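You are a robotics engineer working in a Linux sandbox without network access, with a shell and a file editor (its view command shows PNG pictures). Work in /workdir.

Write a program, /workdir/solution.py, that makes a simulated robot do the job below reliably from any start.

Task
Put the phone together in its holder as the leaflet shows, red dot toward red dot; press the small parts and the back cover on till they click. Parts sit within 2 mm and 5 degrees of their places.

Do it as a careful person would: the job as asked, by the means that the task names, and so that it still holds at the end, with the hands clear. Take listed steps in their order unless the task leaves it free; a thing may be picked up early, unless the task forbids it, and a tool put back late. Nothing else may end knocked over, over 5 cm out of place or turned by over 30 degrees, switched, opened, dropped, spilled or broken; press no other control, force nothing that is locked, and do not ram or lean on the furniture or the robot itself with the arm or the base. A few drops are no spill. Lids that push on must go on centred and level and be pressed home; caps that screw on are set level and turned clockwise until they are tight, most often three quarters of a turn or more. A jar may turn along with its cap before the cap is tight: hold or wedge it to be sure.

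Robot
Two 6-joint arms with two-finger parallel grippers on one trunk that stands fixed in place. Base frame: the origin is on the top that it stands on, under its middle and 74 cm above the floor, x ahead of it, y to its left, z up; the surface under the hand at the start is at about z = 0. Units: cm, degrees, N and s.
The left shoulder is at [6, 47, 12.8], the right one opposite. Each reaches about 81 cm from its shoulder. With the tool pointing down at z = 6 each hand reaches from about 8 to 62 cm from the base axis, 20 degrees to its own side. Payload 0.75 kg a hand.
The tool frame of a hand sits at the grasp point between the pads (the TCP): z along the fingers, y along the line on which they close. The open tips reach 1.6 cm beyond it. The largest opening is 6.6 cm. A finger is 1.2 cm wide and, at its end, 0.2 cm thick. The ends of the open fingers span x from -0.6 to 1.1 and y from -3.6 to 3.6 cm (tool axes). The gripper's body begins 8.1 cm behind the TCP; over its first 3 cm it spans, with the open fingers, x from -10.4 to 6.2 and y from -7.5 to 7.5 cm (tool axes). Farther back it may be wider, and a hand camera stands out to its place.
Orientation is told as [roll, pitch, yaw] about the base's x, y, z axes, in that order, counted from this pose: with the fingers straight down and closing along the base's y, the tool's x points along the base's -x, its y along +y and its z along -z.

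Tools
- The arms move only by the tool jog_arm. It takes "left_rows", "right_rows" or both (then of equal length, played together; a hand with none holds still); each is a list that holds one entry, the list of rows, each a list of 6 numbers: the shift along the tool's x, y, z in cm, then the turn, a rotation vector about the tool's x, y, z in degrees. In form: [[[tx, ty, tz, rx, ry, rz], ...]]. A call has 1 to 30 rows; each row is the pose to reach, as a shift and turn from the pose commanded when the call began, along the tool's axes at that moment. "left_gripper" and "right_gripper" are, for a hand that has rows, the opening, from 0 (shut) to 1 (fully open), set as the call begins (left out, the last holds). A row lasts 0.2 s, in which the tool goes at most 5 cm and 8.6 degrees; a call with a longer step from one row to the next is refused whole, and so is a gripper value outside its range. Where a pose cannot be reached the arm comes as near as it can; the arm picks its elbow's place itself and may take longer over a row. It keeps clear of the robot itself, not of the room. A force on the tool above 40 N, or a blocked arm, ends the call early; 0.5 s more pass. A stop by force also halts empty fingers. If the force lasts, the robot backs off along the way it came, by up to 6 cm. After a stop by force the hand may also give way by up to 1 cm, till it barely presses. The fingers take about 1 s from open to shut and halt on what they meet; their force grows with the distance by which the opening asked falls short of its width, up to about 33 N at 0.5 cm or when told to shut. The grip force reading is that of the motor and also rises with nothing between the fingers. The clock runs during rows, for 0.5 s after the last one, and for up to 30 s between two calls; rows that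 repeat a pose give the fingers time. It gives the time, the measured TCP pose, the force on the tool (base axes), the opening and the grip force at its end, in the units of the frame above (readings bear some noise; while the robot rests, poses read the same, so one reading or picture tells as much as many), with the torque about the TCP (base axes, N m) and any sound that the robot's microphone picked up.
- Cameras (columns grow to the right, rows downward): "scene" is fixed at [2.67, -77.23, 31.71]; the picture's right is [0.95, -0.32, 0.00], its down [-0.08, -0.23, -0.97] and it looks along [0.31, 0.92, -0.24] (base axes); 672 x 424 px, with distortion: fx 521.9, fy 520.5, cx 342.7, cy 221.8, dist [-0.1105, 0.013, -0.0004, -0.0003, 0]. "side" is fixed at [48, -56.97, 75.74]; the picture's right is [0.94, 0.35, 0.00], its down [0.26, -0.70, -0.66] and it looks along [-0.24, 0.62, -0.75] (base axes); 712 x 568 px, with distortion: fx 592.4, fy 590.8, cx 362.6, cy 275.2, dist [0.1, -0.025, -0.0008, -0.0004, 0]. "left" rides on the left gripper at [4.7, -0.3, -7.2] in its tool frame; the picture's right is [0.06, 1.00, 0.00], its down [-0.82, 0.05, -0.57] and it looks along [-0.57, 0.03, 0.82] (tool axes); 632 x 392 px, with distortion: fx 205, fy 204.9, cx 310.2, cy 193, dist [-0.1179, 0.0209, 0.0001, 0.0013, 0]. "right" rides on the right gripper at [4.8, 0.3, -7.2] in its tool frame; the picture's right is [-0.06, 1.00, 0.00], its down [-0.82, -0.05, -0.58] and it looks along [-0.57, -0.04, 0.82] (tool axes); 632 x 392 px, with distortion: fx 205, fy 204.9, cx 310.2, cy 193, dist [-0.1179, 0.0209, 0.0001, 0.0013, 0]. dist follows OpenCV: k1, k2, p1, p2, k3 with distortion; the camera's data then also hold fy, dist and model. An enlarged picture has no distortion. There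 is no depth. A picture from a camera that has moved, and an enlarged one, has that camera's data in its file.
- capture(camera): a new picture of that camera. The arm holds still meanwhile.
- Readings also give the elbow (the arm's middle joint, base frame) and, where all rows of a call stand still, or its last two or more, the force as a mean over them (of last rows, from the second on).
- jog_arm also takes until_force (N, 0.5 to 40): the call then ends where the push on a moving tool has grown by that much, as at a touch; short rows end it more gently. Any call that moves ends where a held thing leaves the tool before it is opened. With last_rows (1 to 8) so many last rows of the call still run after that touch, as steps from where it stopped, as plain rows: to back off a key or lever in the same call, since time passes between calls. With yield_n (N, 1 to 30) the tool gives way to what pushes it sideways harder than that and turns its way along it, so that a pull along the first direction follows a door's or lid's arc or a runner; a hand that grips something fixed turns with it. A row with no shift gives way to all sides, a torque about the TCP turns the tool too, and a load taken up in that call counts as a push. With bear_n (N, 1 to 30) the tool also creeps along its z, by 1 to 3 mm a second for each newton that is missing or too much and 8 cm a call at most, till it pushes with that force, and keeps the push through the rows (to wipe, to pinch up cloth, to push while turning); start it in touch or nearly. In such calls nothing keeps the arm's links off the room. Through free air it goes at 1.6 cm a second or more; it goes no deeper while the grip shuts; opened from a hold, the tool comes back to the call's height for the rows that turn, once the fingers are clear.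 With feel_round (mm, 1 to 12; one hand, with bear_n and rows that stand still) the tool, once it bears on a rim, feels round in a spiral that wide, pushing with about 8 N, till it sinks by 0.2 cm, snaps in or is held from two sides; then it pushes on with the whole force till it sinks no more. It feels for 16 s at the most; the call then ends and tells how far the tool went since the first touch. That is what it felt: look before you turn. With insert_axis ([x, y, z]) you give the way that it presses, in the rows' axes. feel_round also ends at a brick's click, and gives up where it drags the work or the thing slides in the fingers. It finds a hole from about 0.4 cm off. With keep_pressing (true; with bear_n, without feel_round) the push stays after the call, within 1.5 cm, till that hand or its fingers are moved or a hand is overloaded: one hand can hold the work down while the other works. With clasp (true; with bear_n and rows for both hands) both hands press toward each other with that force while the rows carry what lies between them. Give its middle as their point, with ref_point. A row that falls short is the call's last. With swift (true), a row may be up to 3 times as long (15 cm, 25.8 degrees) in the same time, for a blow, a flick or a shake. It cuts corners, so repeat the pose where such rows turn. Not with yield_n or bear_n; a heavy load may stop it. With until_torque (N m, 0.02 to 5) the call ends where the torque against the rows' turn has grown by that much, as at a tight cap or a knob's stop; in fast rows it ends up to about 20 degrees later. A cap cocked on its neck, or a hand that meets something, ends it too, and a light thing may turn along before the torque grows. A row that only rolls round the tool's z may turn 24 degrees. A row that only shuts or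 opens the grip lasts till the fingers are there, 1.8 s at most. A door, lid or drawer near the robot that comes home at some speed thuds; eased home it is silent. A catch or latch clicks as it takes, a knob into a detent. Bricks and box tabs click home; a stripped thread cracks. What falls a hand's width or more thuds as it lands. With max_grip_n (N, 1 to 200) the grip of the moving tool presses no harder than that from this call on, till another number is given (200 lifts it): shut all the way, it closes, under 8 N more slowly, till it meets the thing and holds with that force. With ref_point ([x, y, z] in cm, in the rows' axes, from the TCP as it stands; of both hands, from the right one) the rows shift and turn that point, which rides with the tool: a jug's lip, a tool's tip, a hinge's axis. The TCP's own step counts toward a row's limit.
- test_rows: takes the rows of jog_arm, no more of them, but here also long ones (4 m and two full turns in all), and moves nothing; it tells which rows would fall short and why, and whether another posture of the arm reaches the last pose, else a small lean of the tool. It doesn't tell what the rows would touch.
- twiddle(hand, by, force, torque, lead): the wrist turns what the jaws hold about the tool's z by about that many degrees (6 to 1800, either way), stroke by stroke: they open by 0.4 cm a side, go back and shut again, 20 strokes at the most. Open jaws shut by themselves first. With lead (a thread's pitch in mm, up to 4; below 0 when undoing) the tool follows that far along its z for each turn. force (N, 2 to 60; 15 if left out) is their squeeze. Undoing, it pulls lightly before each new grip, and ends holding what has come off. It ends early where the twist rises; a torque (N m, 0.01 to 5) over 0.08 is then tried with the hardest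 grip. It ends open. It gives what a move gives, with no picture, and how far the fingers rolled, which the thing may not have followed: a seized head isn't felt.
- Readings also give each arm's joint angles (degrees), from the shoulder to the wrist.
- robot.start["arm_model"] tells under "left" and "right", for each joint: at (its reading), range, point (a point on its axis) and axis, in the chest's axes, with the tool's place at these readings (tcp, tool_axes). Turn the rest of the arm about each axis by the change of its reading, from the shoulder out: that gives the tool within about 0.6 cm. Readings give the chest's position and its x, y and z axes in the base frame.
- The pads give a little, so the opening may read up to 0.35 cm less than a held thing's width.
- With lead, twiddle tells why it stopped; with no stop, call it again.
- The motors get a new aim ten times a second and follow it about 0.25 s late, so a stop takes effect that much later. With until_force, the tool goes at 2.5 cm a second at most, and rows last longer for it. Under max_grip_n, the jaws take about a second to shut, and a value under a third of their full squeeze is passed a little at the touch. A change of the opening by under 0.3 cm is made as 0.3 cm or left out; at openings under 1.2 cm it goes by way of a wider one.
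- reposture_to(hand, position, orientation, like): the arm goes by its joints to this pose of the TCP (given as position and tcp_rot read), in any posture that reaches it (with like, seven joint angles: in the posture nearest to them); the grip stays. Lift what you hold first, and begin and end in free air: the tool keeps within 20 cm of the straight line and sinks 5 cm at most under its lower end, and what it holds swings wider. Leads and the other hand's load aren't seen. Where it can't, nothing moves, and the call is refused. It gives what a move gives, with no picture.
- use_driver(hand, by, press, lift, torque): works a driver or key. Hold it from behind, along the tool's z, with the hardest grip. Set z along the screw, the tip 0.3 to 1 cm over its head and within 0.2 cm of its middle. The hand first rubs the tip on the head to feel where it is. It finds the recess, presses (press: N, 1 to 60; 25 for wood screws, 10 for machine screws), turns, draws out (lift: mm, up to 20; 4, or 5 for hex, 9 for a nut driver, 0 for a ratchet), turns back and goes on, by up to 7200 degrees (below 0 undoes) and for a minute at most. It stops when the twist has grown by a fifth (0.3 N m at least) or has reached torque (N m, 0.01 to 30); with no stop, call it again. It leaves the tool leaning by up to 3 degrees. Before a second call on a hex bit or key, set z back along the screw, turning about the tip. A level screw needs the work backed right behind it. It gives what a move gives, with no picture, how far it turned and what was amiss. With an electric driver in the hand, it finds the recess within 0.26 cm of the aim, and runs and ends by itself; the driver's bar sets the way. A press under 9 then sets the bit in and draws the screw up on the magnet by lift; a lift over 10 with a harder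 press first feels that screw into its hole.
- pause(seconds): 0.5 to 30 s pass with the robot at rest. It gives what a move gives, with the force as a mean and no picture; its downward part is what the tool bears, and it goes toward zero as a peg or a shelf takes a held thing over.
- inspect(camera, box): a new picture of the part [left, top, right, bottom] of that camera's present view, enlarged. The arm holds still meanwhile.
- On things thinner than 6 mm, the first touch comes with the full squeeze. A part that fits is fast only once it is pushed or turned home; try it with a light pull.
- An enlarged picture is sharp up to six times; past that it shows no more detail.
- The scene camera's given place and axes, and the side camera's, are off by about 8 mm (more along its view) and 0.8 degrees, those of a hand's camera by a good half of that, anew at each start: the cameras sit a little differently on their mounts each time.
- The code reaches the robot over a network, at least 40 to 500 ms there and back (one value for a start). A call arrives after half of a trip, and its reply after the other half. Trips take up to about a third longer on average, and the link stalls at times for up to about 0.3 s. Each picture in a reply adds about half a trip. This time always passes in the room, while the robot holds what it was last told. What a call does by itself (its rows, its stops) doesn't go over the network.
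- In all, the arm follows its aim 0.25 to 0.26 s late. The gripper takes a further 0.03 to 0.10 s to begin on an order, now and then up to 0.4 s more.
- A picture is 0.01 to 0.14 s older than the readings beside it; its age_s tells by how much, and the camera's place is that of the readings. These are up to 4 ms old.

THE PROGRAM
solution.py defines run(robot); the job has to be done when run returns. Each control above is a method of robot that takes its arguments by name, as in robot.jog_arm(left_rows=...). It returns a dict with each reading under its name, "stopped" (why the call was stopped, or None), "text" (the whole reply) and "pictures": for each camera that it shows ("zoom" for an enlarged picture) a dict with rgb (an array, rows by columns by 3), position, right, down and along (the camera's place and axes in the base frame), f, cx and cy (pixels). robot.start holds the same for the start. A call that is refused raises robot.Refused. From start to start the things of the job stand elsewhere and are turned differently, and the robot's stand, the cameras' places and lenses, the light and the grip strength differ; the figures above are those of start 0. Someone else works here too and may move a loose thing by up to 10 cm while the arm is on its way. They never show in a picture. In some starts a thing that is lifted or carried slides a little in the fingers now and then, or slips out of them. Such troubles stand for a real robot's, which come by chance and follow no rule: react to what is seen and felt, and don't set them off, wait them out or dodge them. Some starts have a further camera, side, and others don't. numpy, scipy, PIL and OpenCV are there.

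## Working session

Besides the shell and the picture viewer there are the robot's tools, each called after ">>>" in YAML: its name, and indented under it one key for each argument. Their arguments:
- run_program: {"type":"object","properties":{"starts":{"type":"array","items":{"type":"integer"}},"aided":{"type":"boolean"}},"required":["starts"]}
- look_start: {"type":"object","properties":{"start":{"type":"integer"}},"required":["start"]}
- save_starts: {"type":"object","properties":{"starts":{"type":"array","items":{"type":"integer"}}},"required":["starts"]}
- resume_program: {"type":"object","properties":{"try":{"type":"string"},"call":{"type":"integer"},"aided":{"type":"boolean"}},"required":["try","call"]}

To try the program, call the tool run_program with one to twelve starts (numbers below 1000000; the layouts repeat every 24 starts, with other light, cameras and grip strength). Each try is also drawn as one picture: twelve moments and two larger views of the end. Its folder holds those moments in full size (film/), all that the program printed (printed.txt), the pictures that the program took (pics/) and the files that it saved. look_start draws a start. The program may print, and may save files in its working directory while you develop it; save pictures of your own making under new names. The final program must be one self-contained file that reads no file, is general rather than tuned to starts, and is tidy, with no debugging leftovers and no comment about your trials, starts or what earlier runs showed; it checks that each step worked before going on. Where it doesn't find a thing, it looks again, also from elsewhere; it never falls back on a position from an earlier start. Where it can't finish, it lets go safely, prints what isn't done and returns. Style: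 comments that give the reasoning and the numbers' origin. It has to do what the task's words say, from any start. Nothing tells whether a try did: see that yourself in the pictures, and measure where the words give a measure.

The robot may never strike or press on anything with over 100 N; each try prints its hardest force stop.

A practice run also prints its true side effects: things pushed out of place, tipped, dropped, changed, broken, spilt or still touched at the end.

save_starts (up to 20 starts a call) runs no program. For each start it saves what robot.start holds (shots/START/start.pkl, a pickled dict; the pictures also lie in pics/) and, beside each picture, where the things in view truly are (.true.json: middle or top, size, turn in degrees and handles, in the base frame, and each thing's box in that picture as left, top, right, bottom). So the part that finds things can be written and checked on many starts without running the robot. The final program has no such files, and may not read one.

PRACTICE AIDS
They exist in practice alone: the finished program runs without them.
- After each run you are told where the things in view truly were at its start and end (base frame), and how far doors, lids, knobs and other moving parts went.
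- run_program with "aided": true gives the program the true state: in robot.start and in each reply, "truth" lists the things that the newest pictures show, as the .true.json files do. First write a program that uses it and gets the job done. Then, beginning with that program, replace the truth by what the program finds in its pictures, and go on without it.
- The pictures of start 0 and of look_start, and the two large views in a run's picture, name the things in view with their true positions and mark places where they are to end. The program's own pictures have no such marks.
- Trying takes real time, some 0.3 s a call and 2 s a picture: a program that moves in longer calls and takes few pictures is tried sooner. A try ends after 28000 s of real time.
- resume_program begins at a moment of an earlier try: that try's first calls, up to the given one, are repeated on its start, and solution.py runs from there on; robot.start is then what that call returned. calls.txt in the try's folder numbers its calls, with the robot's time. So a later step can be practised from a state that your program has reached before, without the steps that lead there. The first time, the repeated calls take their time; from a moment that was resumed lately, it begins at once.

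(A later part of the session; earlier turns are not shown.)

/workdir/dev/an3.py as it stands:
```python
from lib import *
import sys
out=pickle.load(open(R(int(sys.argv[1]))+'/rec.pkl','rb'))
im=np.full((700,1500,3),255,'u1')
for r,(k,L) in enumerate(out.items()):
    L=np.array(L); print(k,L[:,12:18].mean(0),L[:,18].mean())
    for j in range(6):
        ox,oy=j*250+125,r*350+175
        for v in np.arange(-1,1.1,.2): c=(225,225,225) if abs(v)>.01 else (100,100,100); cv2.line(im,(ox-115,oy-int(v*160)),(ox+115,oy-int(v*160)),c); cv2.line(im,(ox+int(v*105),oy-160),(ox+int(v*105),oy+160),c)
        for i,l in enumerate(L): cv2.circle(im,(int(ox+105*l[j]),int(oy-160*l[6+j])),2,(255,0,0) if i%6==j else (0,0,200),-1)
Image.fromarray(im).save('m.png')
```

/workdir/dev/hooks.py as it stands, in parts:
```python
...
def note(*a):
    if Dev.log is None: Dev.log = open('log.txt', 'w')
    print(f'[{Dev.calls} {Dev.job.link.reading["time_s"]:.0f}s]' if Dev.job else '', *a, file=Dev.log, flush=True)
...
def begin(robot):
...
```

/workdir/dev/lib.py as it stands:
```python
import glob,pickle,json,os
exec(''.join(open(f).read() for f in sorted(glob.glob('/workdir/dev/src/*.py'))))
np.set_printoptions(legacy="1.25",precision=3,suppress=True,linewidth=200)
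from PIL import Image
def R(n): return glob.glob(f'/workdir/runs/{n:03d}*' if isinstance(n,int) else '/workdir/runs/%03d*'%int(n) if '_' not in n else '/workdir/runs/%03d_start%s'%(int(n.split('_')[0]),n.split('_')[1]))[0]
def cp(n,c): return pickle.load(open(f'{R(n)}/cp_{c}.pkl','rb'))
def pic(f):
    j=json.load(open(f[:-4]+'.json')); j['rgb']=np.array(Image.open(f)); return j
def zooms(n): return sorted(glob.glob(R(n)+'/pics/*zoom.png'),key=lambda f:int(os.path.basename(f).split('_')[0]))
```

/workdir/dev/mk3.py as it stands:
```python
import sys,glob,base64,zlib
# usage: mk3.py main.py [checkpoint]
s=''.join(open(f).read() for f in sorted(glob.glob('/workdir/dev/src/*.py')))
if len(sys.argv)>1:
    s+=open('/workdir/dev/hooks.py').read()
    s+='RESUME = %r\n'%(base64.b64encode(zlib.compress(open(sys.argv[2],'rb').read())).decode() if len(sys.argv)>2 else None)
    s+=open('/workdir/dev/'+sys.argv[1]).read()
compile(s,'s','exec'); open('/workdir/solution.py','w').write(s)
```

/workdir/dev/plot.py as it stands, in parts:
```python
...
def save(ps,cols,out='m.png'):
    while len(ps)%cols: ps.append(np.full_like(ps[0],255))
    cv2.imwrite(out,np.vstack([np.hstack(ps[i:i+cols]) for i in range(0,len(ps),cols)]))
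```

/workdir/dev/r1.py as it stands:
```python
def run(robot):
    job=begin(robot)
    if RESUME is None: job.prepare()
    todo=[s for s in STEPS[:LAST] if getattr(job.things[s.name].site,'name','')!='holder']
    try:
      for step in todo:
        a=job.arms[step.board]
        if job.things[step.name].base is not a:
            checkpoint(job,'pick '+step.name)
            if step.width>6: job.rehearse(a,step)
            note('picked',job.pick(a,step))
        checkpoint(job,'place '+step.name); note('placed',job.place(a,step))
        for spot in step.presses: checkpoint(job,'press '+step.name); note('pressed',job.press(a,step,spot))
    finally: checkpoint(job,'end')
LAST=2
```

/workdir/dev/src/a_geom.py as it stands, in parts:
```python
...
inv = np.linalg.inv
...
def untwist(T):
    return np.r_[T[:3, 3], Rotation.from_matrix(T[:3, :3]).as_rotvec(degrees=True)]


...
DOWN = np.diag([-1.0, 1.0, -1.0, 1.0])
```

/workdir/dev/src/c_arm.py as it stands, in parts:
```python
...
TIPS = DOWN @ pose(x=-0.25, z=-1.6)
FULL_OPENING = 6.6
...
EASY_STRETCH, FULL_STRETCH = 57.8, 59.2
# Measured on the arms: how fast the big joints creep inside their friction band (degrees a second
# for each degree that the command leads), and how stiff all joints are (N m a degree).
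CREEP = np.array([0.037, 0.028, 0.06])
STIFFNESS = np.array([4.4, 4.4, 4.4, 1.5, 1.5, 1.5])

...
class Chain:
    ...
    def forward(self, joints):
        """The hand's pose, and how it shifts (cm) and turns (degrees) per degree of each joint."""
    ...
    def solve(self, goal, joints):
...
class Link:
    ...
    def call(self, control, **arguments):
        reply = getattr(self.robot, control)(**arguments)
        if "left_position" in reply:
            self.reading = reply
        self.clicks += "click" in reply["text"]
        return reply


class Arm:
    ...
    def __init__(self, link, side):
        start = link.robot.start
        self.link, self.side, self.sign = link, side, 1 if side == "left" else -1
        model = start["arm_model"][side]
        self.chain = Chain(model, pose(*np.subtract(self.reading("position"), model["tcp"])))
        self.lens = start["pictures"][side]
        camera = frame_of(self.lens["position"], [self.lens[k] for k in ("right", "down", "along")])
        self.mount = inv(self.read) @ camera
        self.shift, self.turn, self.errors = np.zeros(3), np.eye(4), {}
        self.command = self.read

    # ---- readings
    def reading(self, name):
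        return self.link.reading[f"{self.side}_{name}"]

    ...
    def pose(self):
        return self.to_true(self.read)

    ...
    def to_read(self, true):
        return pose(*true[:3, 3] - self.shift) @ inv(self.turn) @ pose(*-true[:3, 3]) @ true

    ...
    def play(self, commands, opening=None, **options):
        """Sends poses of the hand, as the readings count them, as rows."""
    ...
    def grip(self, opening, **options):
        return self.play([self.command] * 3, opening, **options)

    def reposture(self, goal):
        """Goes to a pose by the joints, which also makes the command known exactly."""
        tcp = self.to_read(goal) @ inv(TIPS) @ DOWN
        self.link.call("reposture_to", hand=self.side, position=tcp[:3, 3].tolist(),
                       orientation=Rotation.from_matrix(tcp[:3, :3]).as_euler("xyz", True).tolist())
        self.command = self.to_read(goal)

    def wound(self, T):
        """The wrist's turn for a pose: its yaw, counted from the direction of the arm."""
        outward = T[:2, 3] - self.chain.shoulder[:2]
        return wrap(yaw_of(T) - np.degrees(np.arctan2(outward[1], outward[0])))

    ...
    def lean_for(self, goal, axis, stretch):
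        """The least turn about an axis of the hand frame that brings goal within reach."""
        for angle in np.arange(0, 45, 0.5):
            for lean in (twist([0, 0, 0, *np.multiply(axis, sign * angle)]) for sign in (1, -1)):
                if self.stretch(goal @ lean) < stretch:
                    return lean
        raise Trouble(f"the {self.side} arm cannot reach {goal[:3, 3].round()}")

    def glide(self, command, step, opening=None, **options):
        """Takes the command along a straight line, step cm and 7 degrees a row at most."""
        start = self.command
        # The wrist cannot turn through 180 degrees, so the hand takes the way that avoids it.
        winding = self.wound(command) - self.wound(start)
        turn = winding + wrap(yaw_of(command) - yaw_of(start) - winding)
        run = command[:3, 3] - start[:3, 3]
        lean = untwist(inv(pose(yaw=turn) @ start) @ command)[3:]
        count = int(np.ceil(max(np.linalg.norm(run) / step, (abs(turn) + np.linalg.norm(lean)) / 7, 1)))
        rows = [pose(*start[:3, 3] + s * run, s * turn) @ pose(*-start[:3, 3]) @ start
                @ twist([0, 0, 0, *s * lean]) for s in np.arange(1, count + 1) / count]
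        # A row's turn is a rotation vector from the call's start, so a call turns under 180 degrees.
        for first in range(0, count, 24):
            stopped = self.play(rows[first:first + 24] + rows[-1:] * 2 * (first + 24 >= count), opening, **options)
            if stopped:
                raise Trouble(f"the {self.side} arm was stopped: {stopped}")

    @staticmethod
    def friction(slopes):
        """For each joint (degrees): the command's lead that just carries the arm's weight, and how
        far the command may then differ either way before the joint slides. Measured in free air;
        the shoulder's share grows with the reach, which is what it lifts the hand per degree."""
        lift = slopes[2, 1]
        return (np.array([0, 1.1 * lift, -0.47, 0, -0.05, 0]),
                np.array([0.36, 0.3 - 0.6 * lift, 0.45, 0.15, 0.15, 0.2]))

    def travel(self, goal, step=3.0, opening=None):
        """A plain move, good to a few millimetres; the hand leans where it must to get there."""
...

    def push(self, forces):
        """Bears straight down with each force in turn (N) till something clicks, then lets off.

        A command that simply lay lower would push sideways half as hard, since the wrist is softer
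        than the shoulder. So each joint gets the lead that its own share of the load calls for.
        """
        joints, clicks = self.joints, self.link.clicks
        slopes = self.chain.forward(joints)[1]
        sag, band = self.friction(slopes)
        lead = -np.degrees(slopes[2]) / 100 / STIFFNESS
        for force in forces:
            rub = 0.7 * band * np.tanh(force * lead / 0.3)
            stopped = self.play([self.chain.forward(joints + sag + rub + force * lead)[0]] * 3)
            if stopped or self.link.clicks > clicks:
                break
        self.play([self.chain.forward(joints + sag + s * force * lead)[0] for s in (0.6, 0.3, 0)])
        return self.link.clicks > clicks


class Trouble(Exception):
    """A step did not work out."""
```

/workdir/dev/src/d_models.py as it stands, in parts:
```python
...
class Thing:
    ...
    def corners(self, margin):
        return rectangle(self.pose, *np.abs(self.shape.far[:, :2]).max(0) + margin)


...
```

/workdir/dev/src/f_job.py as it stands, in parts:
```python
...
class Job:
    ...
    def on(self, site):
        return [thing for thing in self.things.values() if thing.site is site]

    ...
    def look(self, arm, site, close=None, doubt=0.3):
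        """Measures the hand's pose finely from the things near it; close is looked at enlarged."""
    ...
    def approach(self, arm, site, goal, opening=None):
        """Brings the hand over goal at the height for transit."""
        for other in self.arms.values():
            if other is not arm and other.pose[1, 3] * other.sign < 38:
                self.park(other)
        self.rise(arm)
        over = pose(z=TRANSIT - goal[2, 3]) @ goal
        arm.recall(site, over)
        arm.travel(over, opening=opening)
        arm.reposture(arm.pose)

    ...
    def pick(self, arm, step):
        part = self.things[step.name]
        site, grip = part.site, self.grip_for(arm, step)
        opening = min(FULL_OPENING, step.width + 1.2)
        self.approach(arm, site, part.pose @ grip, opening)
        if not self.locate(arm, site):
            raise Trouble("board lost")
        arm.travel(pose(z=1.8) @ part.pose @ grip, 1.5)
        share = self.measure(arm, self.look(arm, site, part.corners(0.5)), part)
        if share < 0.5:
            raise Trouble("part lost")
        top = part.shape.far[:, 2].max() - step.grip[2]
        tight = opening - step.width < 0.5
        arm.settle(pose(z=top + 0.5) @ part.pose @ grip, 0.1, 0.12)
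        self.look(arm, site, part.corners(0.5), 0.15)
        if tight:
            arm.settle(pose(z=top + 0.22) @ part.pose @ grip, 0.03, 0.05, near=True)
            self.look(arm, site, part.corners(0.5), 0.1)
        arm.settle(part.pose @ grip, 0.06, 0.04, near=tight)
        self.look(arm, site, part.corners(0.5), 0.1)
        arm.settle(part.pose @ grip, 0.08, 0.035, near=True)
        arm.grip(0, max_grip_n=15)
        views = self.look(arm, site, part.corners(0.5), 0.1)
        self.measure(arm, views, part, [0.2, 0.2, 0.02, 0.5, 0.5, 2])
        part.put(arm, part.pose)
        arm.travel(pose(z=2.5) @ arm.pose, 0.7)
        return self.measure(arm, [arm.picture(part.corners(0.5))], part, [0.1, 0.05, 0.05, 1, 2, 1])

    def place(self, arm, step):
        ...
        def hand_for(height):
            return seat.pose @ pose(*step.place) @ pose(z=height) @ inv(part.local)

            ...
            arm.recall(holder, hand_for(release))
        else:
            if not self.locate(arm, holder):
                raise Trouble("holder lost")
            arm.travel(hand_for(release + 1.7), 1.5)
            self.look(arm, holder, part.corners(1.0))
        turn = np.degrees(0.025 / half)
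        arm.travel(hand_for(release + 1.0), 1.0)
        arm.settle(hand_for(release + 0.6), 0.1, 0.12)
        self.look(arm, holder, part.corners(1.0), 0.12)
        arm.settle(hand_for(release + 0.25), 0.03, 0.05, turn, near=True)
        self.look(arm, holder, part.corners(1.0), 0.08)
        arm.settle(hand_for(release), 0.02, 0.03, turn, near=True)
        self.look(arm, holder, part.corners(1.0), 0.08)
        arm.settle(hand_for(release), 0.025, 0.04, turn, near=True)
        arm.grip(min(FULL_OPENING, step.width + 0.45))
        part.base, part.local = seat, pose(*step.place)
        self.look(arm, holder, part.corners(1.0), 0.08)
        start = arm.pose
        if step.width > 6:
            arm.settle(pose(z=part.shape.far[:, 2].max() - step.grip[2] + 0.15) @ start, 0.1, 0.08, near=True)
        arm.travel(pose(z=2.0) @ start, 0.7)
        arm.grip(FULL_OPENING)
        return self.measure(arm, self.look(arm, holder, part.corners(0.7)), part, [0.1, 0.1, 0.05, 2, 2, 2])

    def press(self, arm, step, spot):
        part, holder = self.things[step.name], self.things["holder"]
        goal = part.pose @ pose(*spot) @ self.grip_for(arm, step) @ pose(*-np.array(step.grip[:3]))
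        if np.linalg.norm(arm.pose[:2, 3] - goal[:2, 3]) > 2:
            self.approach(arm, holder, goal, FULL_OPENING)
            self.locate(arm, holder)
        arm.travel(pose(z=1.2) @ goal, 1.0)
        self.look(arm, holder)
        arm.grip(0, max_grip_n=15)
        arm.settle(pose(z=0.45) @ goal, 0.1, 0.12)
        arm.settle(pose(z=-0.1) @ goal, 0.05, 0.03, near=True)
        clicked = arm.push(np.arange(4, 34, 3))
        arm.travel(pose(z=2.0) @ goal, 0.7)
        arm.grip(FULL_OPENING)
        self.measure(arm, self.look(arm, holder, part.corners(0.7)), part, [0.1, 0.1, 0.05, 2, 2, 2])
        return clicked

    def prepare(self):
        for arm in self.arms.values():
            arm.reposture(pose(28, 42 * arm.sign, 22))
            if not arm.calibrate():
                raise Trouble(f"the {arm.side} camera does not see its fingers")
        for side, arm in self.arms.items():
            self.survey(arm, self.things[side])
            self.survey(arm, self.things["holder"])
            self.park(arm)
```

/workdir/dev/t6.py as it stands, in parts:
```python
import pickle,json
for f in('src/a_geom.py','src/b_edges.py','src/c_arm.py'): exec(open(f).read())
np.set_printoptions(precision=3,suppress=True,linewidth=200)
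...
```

>>> run_program:
  starts: [0]

```text
start 0: the program ran to its end; ended at 630 s after 668 calls; force stops 0; side effects: none; picture: runs/047_start0/film.png
truly, at the start (base frame, cm): phone frame middle [28.1, 29.3, 1.8], turned -79.0 degrees; main board middle [36.6, 37.7, 1.5], turned -79.0 degrees; charging board middle [33.8, -10.2, 1.6], turned -84.0 degrees; phone battery middle [25.6, -30.5, 1.6], turned -84.0 degrees; large camera middle [38.1, 30.3, 1.6], turned -79.0 degrees; small camera middle [39.1, 24.8, 1.6], turned -79.0 degrees; loudspeaker middle [32.0, -15.8, 1.6], turned -84.0 degrees; vibration motor middle [36.8, -15.3, 1.6], turned -84.0 degrees; board shield middle [37.8, -25.9, 1.4], turned -84.0 degrees; connector strip middle [33.0, -26.3, 1.3], turned -84.0 degrees; back cover middle [24.2, -16.8, 1.5], turned -84.0 degrees; blue parts board middle [30.3, -21.4, 0.7], turned -84.0 degrees; blue parts board middle [33.2, 30.4, 0.7], turned -79.0 degrees; leaflet middle [62.0, 4.0, 13.3], turned -87.0 degrees
truly, at the end (base frame, cm): phone frame middle [28.1, 29.3, 1.8], turned -79.0 degrees; main board middle [36.6, 37.7, 1.5], turned -79.0 degrees; charging board middle [33.9, -10.5, 1.6], turned -86.0 degrees; phone battery middle [25.6, -30.5, 1.6], turned -84.0 degrees; large camera middle [38.1, 30.3, 1.6], turned -79.0 degrees; small camera middle [39.1, 24.8, 1.6], turned -79.0 degrees; loudspeaker middle [32.0, -15.8, 1.6], turned -84.0 degrees; vibration motor middle [36.7, -15.3, 1.6], turned -84.0 degrees; board shield middle [37.8, -25.9, 1.4], turned -84.0 degrees; connector strip middle [33.0, -26.4, 1.3], turned -84.0 degrees; back cover middle [24.2, -16.8, 1.5], turned -84.0 degrees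; blue parts board middle [30.3, -21.4, 0.7], turned -84.0 degrees; blue parts board middle [33.2, 30.4, 0.7], turned -79.0 degrees; leaflet middle [62.0, 4.0, 13.3], turned -87.0 degrees
```

```bash
cd /workdir/dev; python3 an3.py 47
```

```text
far [65.839 37.405 70.874  0.521 60.598 -2.059] 0.9312121212121214
near [59.163 32.916 78.29  -0.191 72.072 -4.955] 0.9357575757575756
```

View /workdir/dev/m.png

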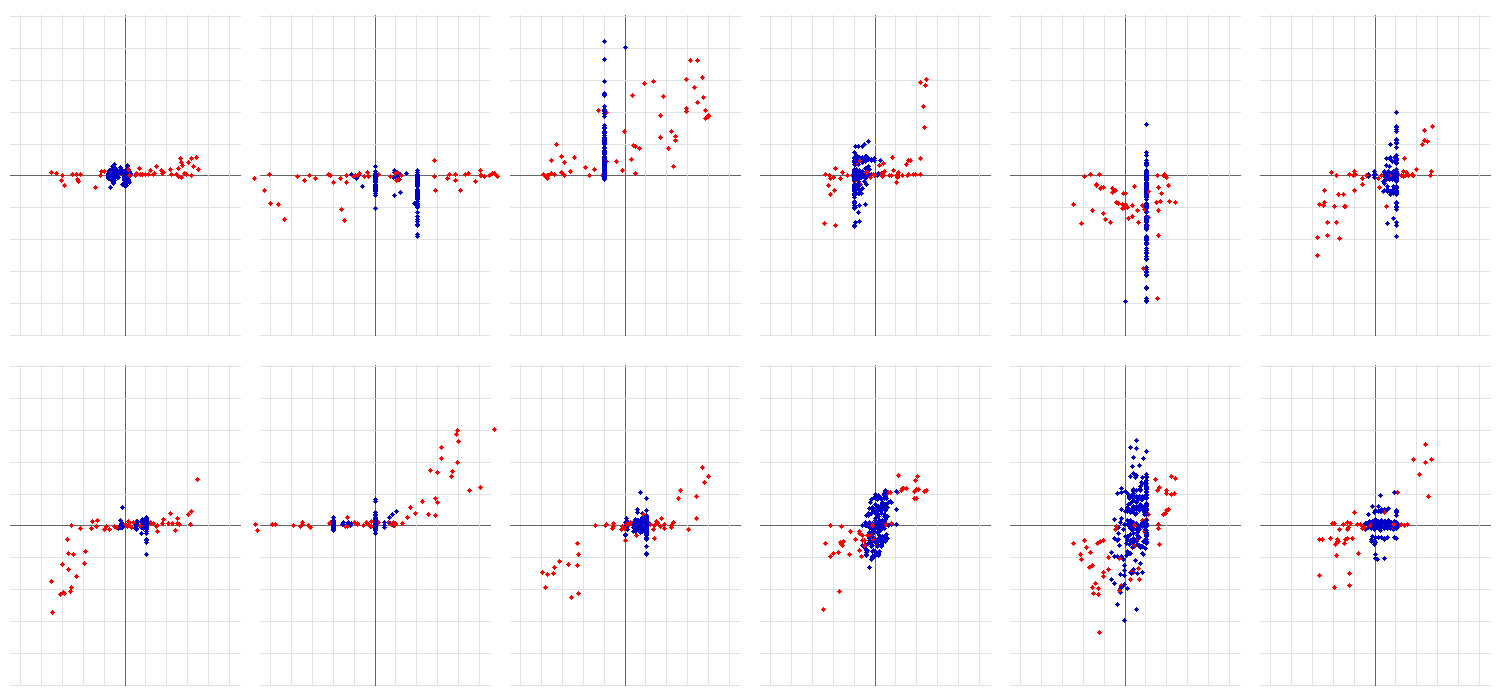

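```bash
cd /workdir/dev; cat > an4.py <<'EOF'
from lib import *
out=pickle.load(open(R(47)+'/rec.pkl','rb')); np.set_printoptions(precision=1)
for k,L in out.items():
    L=np.array(L); print(k); print(L[::24,12:18]-L[0,12:18])
EOF
python3 an4.py; grep -c REPLY ../runs/047*/log.txt;  head -c 900 ../runs/047*/log.txt
```

```text
far
[[  0.    0.    0.    0.    0.    0. ]
 [ -0.   -0.3   5.9   0.3  -6.9  -0.5]
 [ -0.1  -2.1   9.2   0.9 -10.3  -0.9]
 [ -0.   -3.3  11.5   0.5 -12.7  -0.7]
 [  0.   -4.8  14.2   0.4 -15.5  -0.4]
 [ -0.1  -7.   18.4   0.6 -20.3  -0.7]
 [ -0.1  -8.2  20.8   0.6 -23.1  -1. ]
 [ -0.   -9.5  23.3   0.2 -25.7  -0.4]
 [  0.2 -10.5  26.1   1.1 -29.4  -1. ]
 [  0.4 -12.   29.6   0.6 -33.7  -1.7]
 [  0.4 -13.   31.9   0.6 -36.4  -2. ]
 [  0.4 -13.7  33.2   0.6 -38.1  -3. ]
 [  0.4 -14.3  34.7   0.8 -40.2  -4. ]
 [  0.3 -14.8  35.7   1.  -41.4  -4.4]]
near
[[ 0.   0.   0.   0.   0.   0. ]
 [ 0.1  1.1 -0.5 -0.2 -0.2 -0.3]
 [-0.6  1.3 -0.1  0.3 -0.3 -0.7]
 [-0.5  2.1 -0.3 -0.3 -0.1 -0.3]
 [-0.9  2.7 -0.1 -0.  -0.4 -0. ]
 [-1.2  3.8 -0.4 -0.2 -0.7 -0. ]
 [-1.3  4.8 -0.9 -0.3 -0.7 -0.3]
 [-1.7  5.3 -0.6 -0.3 -1.  -0.4]
 [-2.3  6.3 -1.4 -0.3 -0.4 -0. ]
 [-2.9  6.3 -1.2 -0.1  0.  -0.2]
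 [-3.   6.7 -1.3 -0.5  0.  -0.4]
 [-3.7  6.8 -1.2 -0.1 -0.4 -0.3]
 [-4.5  6.9 -1.4 -0.2 -0.7 -0.2]
 [-4.4  7.3 -2.3 -0.  -0.8 -0.1]]grep: ../runs/047*/log.txt: No such file or directory
head: cannot open '../runs/047*/log.txt' for reading: No such file or directory
```

```bash
cd /workdir/dev; cat > r2.py <<'EOF'
def run(robot):
    job=begin(robot); a=job.arms['right']; a.reposture(pose(28,-42,22)); job.arms['left'].reposture(pose(28,42,22))
    rng=np.random.default_rng(0); out={}
    def wait(n=2):
        for k in range(n): job.link.call('pause',seconds=30)
    G=pose(28.9,-5,12,66); a.reposture(G); qc=a.chain.solve(G,a.joints); wait(); note('repost',a.joints-qc,a.friction(a.chain.forward(qc)[1])[0])
    for tag,k in (('yield',dict(yield_n=30)),('plain',{})):
        for rep in range(2):
            for i in range(40): a.play([a.chain.forward(qc+rng.uniform(-.5,.5,6))[0]],**k)
            a.play([G],**k); wait(); note(tag,a.joints-qc)
        a.reposture(G); wait(); note('repost',a.joints-qc)
    for name,G in (('far',pose(28.9,3.4,8,66)),('near',pose(28.9,-5,8,66))):
        a.reposture(G); a.travel(G); home=a.joints
        for i in range(240):
            q=a.joints; t=a.link.reading['time_s']; sag,band=a.friction(a.chain.forward(q)[1])
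            lead=np.clip(.3*(home-q),-.2,.2)
            j=i%6; lead[j]=rng.uniform(-1,1)*(band[j]+.35)
            if j!=1: lead[1]+=.2*(-1)**i
            a.reposture(a.chain.forward(q+sag+lead)[0])
            out.setdefault(name,[]).append(np.r_[lead,a.joints-q,q,a.link.reading['time_s']-t])
            if a.pose[2,3]<4: break
    pickle.dump(out,open('rec.pkl','wb'))
EOF
python3 mk3.py r2.py
```

```text
(no output)
```

>>> run_program:
  starts: [0]

```text
start 0: the program ran to its end; ended at 994 s after 614 calls; force stops 0; side effects: none; picture: runs/048_start0/film.png
truly, at the start (base frame, cm): phone frame middle [28.1, 29.3, 1.8], turned -79.0 degrees; main board middle [36.6, 37.7, 1.5], turned -79.0 degrees; charging board middle [33.8, -10.2, 1.6], turned -84.0 degrees; phone battery middle [25.6, -30.5, 1.6], turned -84.0 degrees; large camera middle [38.1, 30.3, 1.6], turned -79.0 degrees; small camera middle [39.1, 24.8, 1.6], turned -79.0 degrees; loudspeaker middle [32.0, -15.8, 1.6], turned -84.0 degrees; vibration motor middle [36.8, -15.3, 1.6], turned -84.0 degrees; board shield middle [37.8, -25.9, 1.4], turned -84.0 degrees; connector strip middle [33.0, -26.3, 1.3], turned -84.0 degrees; back cover middle [24.2, -16.8, 1.5], turned -84.0 degrees; blue parts board middle [30.3, -21.4, 0.7], turned -84.0 degrees; blue parts board middle [33.2, 30.4, 0.7], turned -79.0 degrees; leaflet middle [62.0, 4.0, 13.3], turned -87.0 degrees
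truly, at the end (base frame, cm): phone frame middle [28.1, 29.3, 1.8], turned -79.0 degrees; main board middle [36.6, 37.7, 1.5], turned -79.0 degrees; charging board middle [33.8, -10.2, 1.6], turned -84.0 degrees; phone battery middle [25.6, -30.5, 1.6], turned -84.0 degrees; large camera middle [38.1, 30.3, 1.6], turned -79.0 degrees; small camera middle [39.1, 24.8, 1.6], turned -79.0 degrees; loudspeaker middle [32.0, -15.8, 1.6], turned -84.0 degrees; vibration motor middle [36.8, -15.3, 1.6], turned -84.0 degrees; board shield middle [37.8, -25.9, 1.4], turned -84.0 degrees; connector strip middle [33.0, -26.3, 1.3], turned -84.0 degrees; back cover middle [24.2, -16.8, 1.5], turned -84.0 degrees; blue parts board middle [30.3, -21.4, 0.7], turned -84.0 degrees; blue parts board middle [33.2, 30.4, 0.7], turned -79.0 degrees; leaflet middle [62.0, 4.0, 13.3], turned -87.0 degrees
```

```bash
cd /workdir/dev; python3 an3.py 48; head -20 ../runs/048*/log.txt | cut -c1-150
```

```text
far [64.97  47.704 44.847  0.236 89.485 -0.836] 0.9326203208556154
near [60.404 28.349 77.733 -0.031 75.489 -4.452] 0.93125
[5 66s] repost [ 0.01  0.94  0.4  -0.06  0.17  0.02] [ 0.   -0.92 -0.47  0.   -0.05  0.  ]
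[48 166s] yield [-0.04  1.04  0.46  0.1   0.05  0.03]
[91 266s] yield [-0.11  1.08  0.48  0.1   0.08 -0.29]
[94 328s] repost [-0.04  1.01  0.49  0.1   0.07 -0.27]
[137 428s] plain [-0.01  1.09  0.28  0.14  0.28 -0.16]
[180 528s] plain [-0.03  1.11  0.4  -0.18  0.09  0.11]
[183 591s] repost [-0.02  1.02  0.54 -0.1   0.03  0.12]
```

View /workdir/dev/m.png

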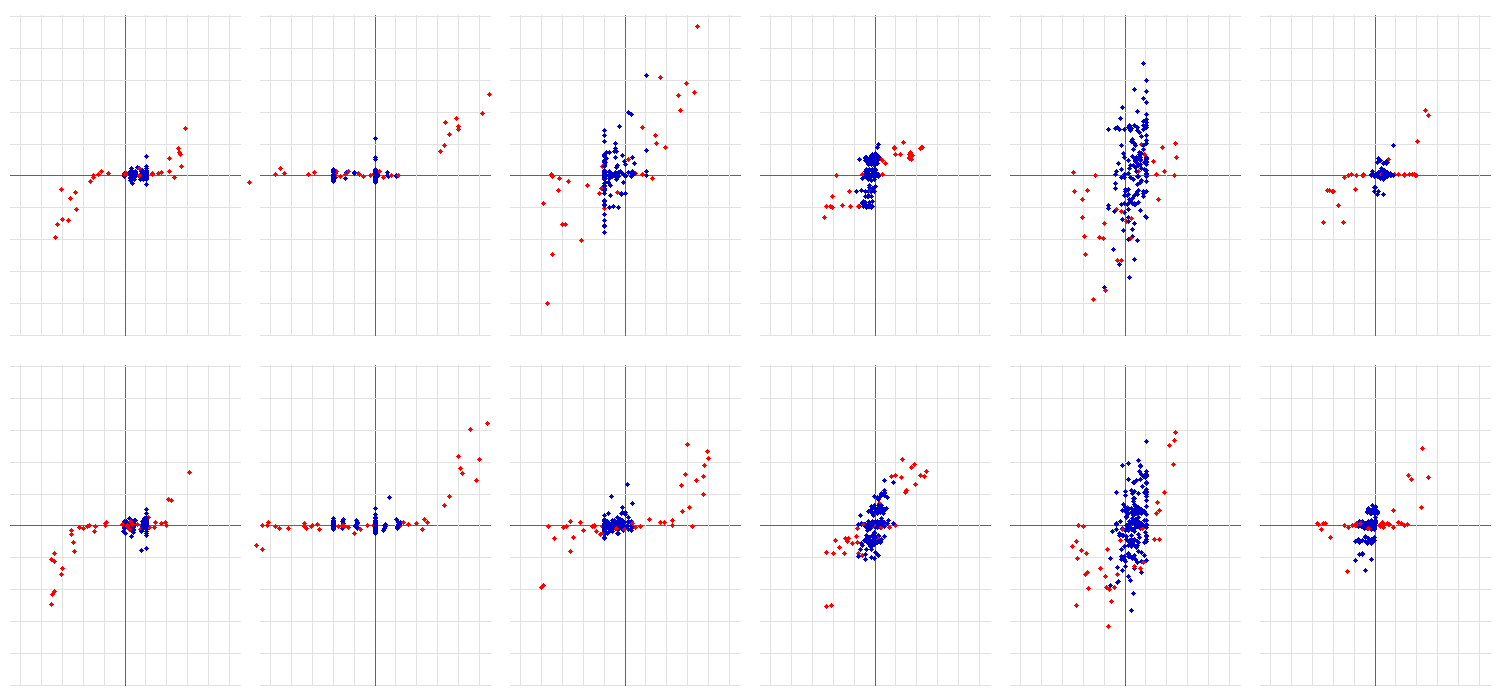

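```bash
cd /workdir/dev; cp -r src src_v3; python3 - <<'EOF'
s=open('src/c_arm.py').read()
i=s.index('    def reposture(self, goal):'); j=s.index('    def wound(self, T):')
s=s[:i]+'''    def aim(self, command):
        """Sends a pose outright. Unlike rows, which count from the last command, it cannot drift."""
        tcp = command @ inv(TIPS) @ DOWN
        self.command = command
        return self.link.call("reposture_to", hand=self.side, position=tcp[:3, 3].tolist(),
                              orientation=Rotation.from_matrix(tcp[:3, :3]).as_euler("xyz", True).tolist(),
                              like=self.reading("joint angles"))["stopped"]

'''+s[j:]
s=s.replace("def glide(self, command, step, opening=None, **options):","def glide(self, command, step, opening=None):").replace("2 * (first + 24 >= count), opening, **options)","2 * (first + 24 >= count), opening)")
i=s.index('    @staticmethod\n    def friction'); j=s.index('    def push(self')
s=s[:i]+'''    def lead(self, joints, change):
        """The command under which the joints, from where they are, go on by change (degrees).

        The command has to carry the arm's weight and then to overcome most of the friction; inside
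        the friction a joint still creeps by about 4 % of its lead each second. The values were
        measured in free air. The shoulder's grow with the reach, which is its lift per degree.
        """
        lift = self.chain.forward(joints + change)[1][2, 1]
        sag = np.array([0, 1.3 * lift, -0.47, 0, -0.05, 0])
        rub = np.array([0.26, 0.2 - 0.4 * lift, 0.25, 0.05, 0.05, 0.15])
        return joints + change + sag + rub * np.tanh(change / 0.06)

    def travel(self, goal, step=3.0, opening=None):
        """A plain move, good to a few millimetres; the hand leans where it must to get there."""
        sideways = np.cross([0, 0, 1], goal[:3, 3] - self.chain.shoulder) @ goal[:3, :3]
        goal = goal @ self.lean_for(goal, sideways / np.linalg.norm(sideways), FULL_STRETCH)
        joints = self.joints
        guess = joints + np.eye(6)[5] * (self.wound(self.to_read(goal)) - self.wound(self.read))
        change = self.chain.solve(self.to_read(goal), guess) - joints
        self.glide(self.chain.forward(self.lead(joints, change))[0], step, opening)

    def miss(self, goal):
        """The shift and turn that the fingertips lack to goal, in the base's axes."""
        target, read = self.to_read(goal), self.read
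        return np.r_[target[:3, 3] - read[:3, 3], untwist(target @ inv(read))[3:]]

    def step(self, goal):
        """A short move toward goal. Every new command lands the loose wrist anew, with a scatter
        of about 0.6 mm at the tips, but one within 1.3 mm of the last is ignored."""
        joints = self.joints
        aim = self.lead(joints, self.chain.solve(self.to_read(goal), joints) - joints)
        shift = self.chain.forward(aim)[0][:3, 3] - self.command[:3, 3]
        if np.linalg.norm(shift) < 0.16:
            # The shoulder has friction to spare, so it takes the difference without moving.
            self.toggle = -self.toggle
            aim[1] += self.toggle * (0.2 + np.abs(shift[2]))
        return self.aim(self.chain.forward(aim)[0])

    def settle(self, goal, across, up, turn=1.0, lane=0.0):
        """Brings the fingertips to goal within across (level) and up (cm) and turn (yaw, degrees).

        It steps till the wrist happens to land well. Within lane (cm) of the line to goal it keeps
        that command and lets the shoulder creep the rest of the way. Returns whether it got there.
        """
        left = np.inf
        for _ in range(90):
            miss = self.miss(goal)
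            level, fall = np.hypot(*miss[:2]), abs(miss[2])
            if abs(miss[5]) < turn and level < across and fall < up:
                return True
            if abs(miss[5]) < turn and level < max(across, lane) and up < fall < left - 0.012:
                self.link.call("pause", seconds=float(np.clip(40 * fall, 1.5, 3)))
                left = fall
            else:
                self.step(goal)
                left = np.inf
        return False

'''+s[j:]
s=s.replace("        self.command = self.read\n","        self.command, self.toggle = self.read, 1\n")
open('src/c_arm.py','w').write(s)
EOF
cat > r2.py <<'EOF'
def run(robot):
    job=begin(robot); a=job.arms['right']; a.aim(pose(28,-42,22)); job.arms['left'].aim(pose(28,42,22))
    rng=np.random.default_rng(1); out={}; tr=[]
    _miss=a.miss
    def miss(g): m=_miss(g); tr.append(np.r_[m,a.link.reading['time_s']]); return m
    a.miss=miss
    for name,G in (('far',pose(28.9,3.4,5,66)),('near',pose(28.9,-3,5,66))):
        a.travel(pose(z=2)@G); a.aim(a.command)
        for i in range(8):
            H=pose(*rng.normal(0,.3,3))@G@pose(yaw=rng.normal(0,2))
            a.travel(pose(*rng.normal(0,.3,2),2)@H,1.0); a.travel(H,0.5)
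            tr.clear(); a.settle(H,.025,.08,.3); out.setdefault((name,'base'),[]).append(np.array(tr))
            tr.clear(); a.settle(pose(z=-.35)@H,.04,.03,.5,.05); out.setdefault((name,'down'),[]).append(np.array(tr))
    pickle.dump(out,open('rec.pkl','wb'))
EOF
python3 mk3.py r2.py; cat > an4.py <<'EOF'
from lib import *
import sys
out=pickle.load(open(R(int(sys.argv[1]))+'/rec.pkl','rb'))
im=np.full((900,1400,3),255,'u1'); u=np.array([np.cos(1.1),np.sin(1.1)])
for k,L in out.items(): print(k,[len(l)-1 for l in L],[int(l[-1,6]-l[0,6]) for l in L])
for n,l in enumerate([np.vstack([a,b]) for k in ('far','near') for a,b in zip(out[k,'base'],out[k,'down'])]):
    ox,oy=(n%4)*350+10,(n//4)*225+100
    for v in (-.3,-.2,-.1,0,.1,.2): cv2.line(im,(ox,oy-int(v*350)),(ox+320,oy-int(v*350)),(220,220,220) if v else (100,100,100))
    for y,c in ((l[:,:2]@u,(255,0,0)),(l[:,:2]@[-u[1],u[0]],(0,160,0)),(l[:,2],(0,0,255))):
        cv2.polylines(im,[np.int32(np.c_[ox+5.4*np.arange(len(y)),oy-350*y])[:62]],False,c,1,cv2.LINE_AA)
Image.fromarray(im).save('m.png')
EOF
```

```text
(no output)
```

>>> run_program:
  starts: [0]

```text
start 0: the program ran to its end; ended at 552 s after 399 calls; force stops 0; side effects: none; picture: runs/049_start0/film.png
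truly, at the start (base frame, cm): phone frame middle [28.1, 29.3, 1.8], turned -79.0 degrees; main board middle [36.6, 37.7, 1.5], turned -79.0 degrees; charging board middle [33.8, -10.2, 1.6], turned -84.0 degrees; phone battery middle [25.6, -30.5, 1.6], turned -84.0 degrees; large camera middle [38.1, 30.3, 1.6], turned -79.0 degrees; small camera middle [39.1, 24.8, 1.6], turned -79.0 degrees; loudspeaker middle [32.0, -15.8, 1.6], turned -84.0 degrees; vibration motor middle [36.8, -15.3, 1.6], turned -84.0 degrees; board shield middle [37.8, -25.9, 1.4], turned -84.0 degrees; connector strip middle [33.0, -26.3, 1.3], turned -84.0 degrees; back cover middle [24.2, -16.8, 1.5], turned -84.0 degrees; blue parts board middle [30.3, -21.4, 0.7], turned -84.0 degrees; blue parts board middle [33.2, 30.4, 0.7], turned -79.0 degrees; leaflet middle [62.0, 4.0, 13.3], turned -87.0 degrees
truly, at the end (base frame, cm): phone frame middle [28.1, 29.3, 1.8], turned -79.0 degrees; main board middle [36.6, 37.7, 1.5], turned -79.0 degrees; charging board middle [33.8, -10.2, 1.6], turned -84.0 degrees; phone battery middle [25.6, -30.5, 1.6], turned -84.0 degrees; large camera middle [38.1, 30.3, 1.6], turned -79.0 degrees; small camera middle [39.1, 24.8, 1.6], turned -79.0 degrees; loudspeaker middle [32.0, -15.8, 1.6], turned -84.0 degrees; vibration motor middle [36.8, -15.3, 1.6], turned -84.0 degrees; board shield middle [37.8, -25.9, 1.4], turned -84.0 degrees; connector strip middle [33.0, -26.3, 1.3], turned -84.0 degrees; back cover middle [24.2, -16.8, 1.5], turned -84.0 degrees; blue parts board middle [30.3, -21.4, 0.7], turned -84.0 degrees; blue parts board middle [33.2, 30.4, 0.7], turned -79.0 degrees; leaflet middle [62.0, 4.0, 13.3], turned -87.0 degrees
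```

```bash
cd /workdir/dev; python3 an4.py 49
```

```text
('far', 'base') [11, 21, 7, 6, 27, 9, 6, 27] [10, 19, 6, 13, 28, 8, 5, 33]
('far', 'down') [2, 8, 24, 3, 3, 21, 30, 6] [4, 14, 37, 7, 8, 26, 45, 11]
('near', 'base') [7, 3, 17, 6, 7, 22, 12, 11] [6, 5, 15, 5, 6, 20, 11, 10]
('near', 'down') [7, 11, 6, 4, 18, 8, 5, 6] [11, 20, 15, 6, 29, 13, 8, 8]
```

View /workdir/dev/m.png

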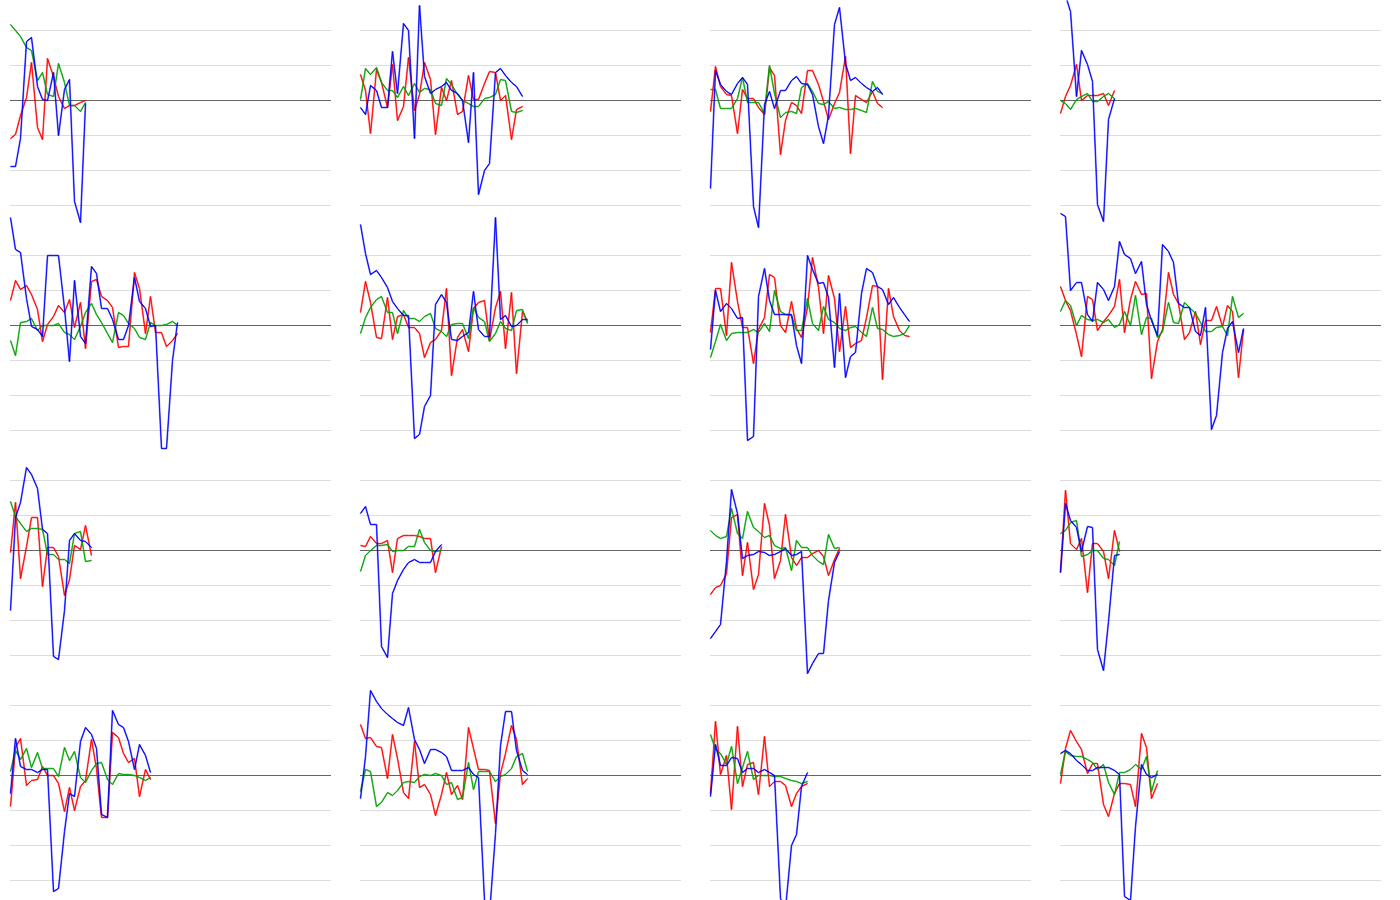

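```bash
cd /workdir/dev; python3 - <<'EOF'
s=open('src/c_arm.py').read()
i=s.index('    def step(self, goal):'); j=s.index('class Trouble')
s=s[:i]+'''    def step(self, goal, gently):
        """A short move toward goal; gently, the big joints only creep and so stop at a touch.

        Every new command lands the loose wrist anew, with a scatter of about 0.6 mm at the tips,
        but one within 1.3 mm of the last is ignored. The shoulder has friction to spare, so its
        command takes turns being 1.1 mm high and low, which it does not follow.
        """
        joints = self.joints
        change = self.chain.solve(self.to_read(goal), joints) - joints
        if gently:
            change[:3] = np.clip(change[:3], -0.05, 0.05)
        self.toggle = -self.toggle
        aim = self.lead(joints, change)
        aim[1] += 0.11 * self.toggle / self.chain.forward(joints)[1][2, 1]
        return self.aim(self.chain.forward(aim)[0])

    def settle(self, goal, across, up, turn=1.0, lane=None):
        """Brings the fingertips to goal within across (level) and up (cm) and turn (yaw, degrees).

        It steps till the wrist happens to land well. With a lane (cm) it goes gently: within that
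        of the line to goal it keeps the command and lets the shoulder creep on. Returns whether it
        got there; it gives up where something under the hand stops it.
        """
        left, best, idle = np.inf, np.inf, 0
        for _ in range(120):
            miss = self.miss(goal)
            level, fall = np.hypot(*miss[:2]), abs(miss[2])
            if abs(miss[5]) < turn and level < across and fall < up:
                return True
            idle = (idle + 1) * (miss[2] < -up and fall > best - 0.02)
            best = min(best, fall) if idle else fall
            if idle > 12:
                break
            if lane and abs(miss[5]) < turn and level < lane and up < fall < left - 0.012:
                self.link.call("pause", seconds=float(np.clip(40 * fall, 1.5, 3)))
                left = fall
            else:
                self.step(goal, bool(lane))
                left = np.inf
        return False

    def push(self, forces):
        """Bears straight down with each force in turn (N) till something clicks, then lets off.

        A command that simply lay lower would push sideways half as hard, since the wrist is softer
        than the shoulder. So each joint gets the lead that its own share of the load calls for.
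        """
        joints, clicks = self.joints, self.link.clicks
        share = -np.degrees(self.chain.forward(joints)[1][2]) / 100 / STIFFNESS
        for force in forces:
            stopped = self.play([self.chain.forward(self.lead(joints, force * share))[0]] * 2)
            if stopped or self.link.clicks > clicks:
                break
        self.play([self.chain.forward(self.lead(joints, s * force * share))[0] for s in (0.6, 0.3, 0)])
        return self.link.clicks > clicks


'''+s[j:]
s=s.replace('''# Measured on the arms: how fast the big joints creep inside their friction band (degrees a second
# for each degree that the command leads), and how stiff all joints are (N m a degree).
CREEP = np.array([0.037, 0.028, 0.06])
STIFFNESS = np.array([4.4, 4.4, 4.4, 1.5, 1.5, 1.5])''','''STIFFNESS = np.array([4.4, 4.4, 4.4, 1.5, 1.5, 1.5])  # N m a degree, measured by pressing on the table''')
open('src/c_arm.py','w').write(s)
s=open('src/f_job.py').read()
s=s.replace("arm.reposture(arm.pose)","arm.aim(arm.command)").replace("arm.reposture(pose(28","arm.aim(pose(28")
i=s.index("        arm.settle(pose(z=top + 0.5) @ part.pose @ grip, 0.1, 0.12)"); j=s.index("        arm.grip(0, max_grip_n=15)\n        views")
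s=s[:i]+'''        arm.settle(pose(z=top + 0.5) @ part.pose @ grip, 0.1, 0.15)
        self.look(arm, site, part.corners(0.5), 0.15)
        if tight:
            arm.settle(pose(z=top + 0.2) @ part.pose @ grip, 0.04, 0.06, lane=0.1)
            self.look(arm, site, part.corners(0.5), 0.1)
            arm.settle(part.pose @ grip, 0.1, 0.04, lane=0.06)
        else:
            arm.settle(pose(z=0.15) @ part.pose @ grip, 0.1, 0.1)
        self.look(arm, site, part.corners(0.5), 0.1)
        arm.settle(part.pose @ grip, 0.07, 0.035, lane=0.1)
'''+s[j:]
i=s.index("        arm.settle(hand_for(release + 0.6), 0.1, 0.12)"); j=s.index("        arm.grip(min(FULL_OPENING, step.width + 0.45))")
s=s[:i]+'''        arm.settle(hand_for(release + 0.6), 0.1, 0.15)
        self.look(arm, holder, part.corners(1.0), 0.12)
        arm.settle(hand_for(release + 0.25), 0.05, 0.06, turn, lane=0.1)
        self.look(arm, holder, part.corners(1.0), 0.08)
        arm.settle(hand_for(release), 0.03, 0.04, turn, lane=0.035)
        self.look(arm, holder, part.corners(1.0), 0.08)
        if step.presses:
            note('   in hand push', arm.push(np.arange(4, 20, 3)))
            self.look(arm, holder, part.corners(1.0), 0.08)
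        else:
            arm.settle(hand_for(release), 0.03, 0.05, turn, lane=0.035)
'''+s[j:]
s=s.replace("0.1, 0.08, near=True)","0.1, 0.08, lane=0.07)").replace("0.05, 0.03, near=True)","0.05, 0.03, lane=0.1)")
open('src/f_job.py','w').write(s)
EOF
sed -i 's/^LAST=.*/LAST=4/' r1.py; python3 mk3.py r1.py
```

```text
(no output)
```

>>> run_program:
  starts: [0]

```text
start 0: the program ran to its end; ended at 713 s after 506 calls; force stops 0; side effects: none; picture: runs/050_start0/film.png
truly, at the start (base frame, cm): phone frame middle [28.1, 29.3, 1.8], turned -79.0 degrees; main board middle [36.6, 37.7, 1.5], turned -79.0 degrees; charging board middle [33.8, -10.2, 1.6], turned -84.0 degrees; phone battery middle [25.6, -30.5, 1.6], turned -84.0 degrees; large camera middle [38.1, 30.3, 1.6], turned -79.0 degrees; small camera middle [39.1, 24.8, 1.6], turned -79.0 degrees; loudspeaker middle [32.0, -15.8, 1.6], turned -84.0 degrees; vibration motor middle [36.8, -15.3, 1.6], turned -84.0 degrees; board shield middle [37.8, -25.9, 1.4], turned -84.0 degrees; connector strip middle [33.0, -26.3, 1.3], turned -84.0 degrees; back cover middle [24.2, -16.8, 1.5], turned -84.0 degrees; blue parts board middle [30.3, -21.4, 0.7], turned -84.0 degrees; blue parts board middle [33.2, 30.4, 0.7], turned -79.0 degrees; leaflet middle [62.0, 4.0, 13.3], turned -87.0 degrees
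truly, at the end (base frame, cm): phone frame middle [28.9, 8.5, 2.4], turned -90.0 degrees; main board middle [28.9, 3.9, 2.4], turned -90.0 degrees; charging board middle [28.9, 14.2, 2.4], turned -90.0 degrees; phone battery middle [25.6, -30.5, 1.6], turned -84.0 degrees; large camera middle [30.7, 4.9, 2.6], turned -92.0 degrees; small camera middle [38.9, 24.9, 1.6], turned -79.0 degrees; loudspeaker middle [32.0, -15.8, 1.6], turned -84.0 degrees; vibration motor middle [36.8, -15.3, 1.6], turned -84.0 degrees; board shield middle [37.8, -25.9, 1.4], turned -84.0 degrees; connector strip middle [33.0, -26.3, 1.3], turned -84.0 degrees; back cover middle [24.2, -16.8, 1.5], turned -84.0 degrees; blue parts board middle [33.2, 30.4, 0.7], turned -79.0 degrees; blue parts board middle [30.3, -21.4, 0.7], turned -84.0 degrees; leaflet middle [62.0, 4.0, 13.3], turned -87.0 degrees
```

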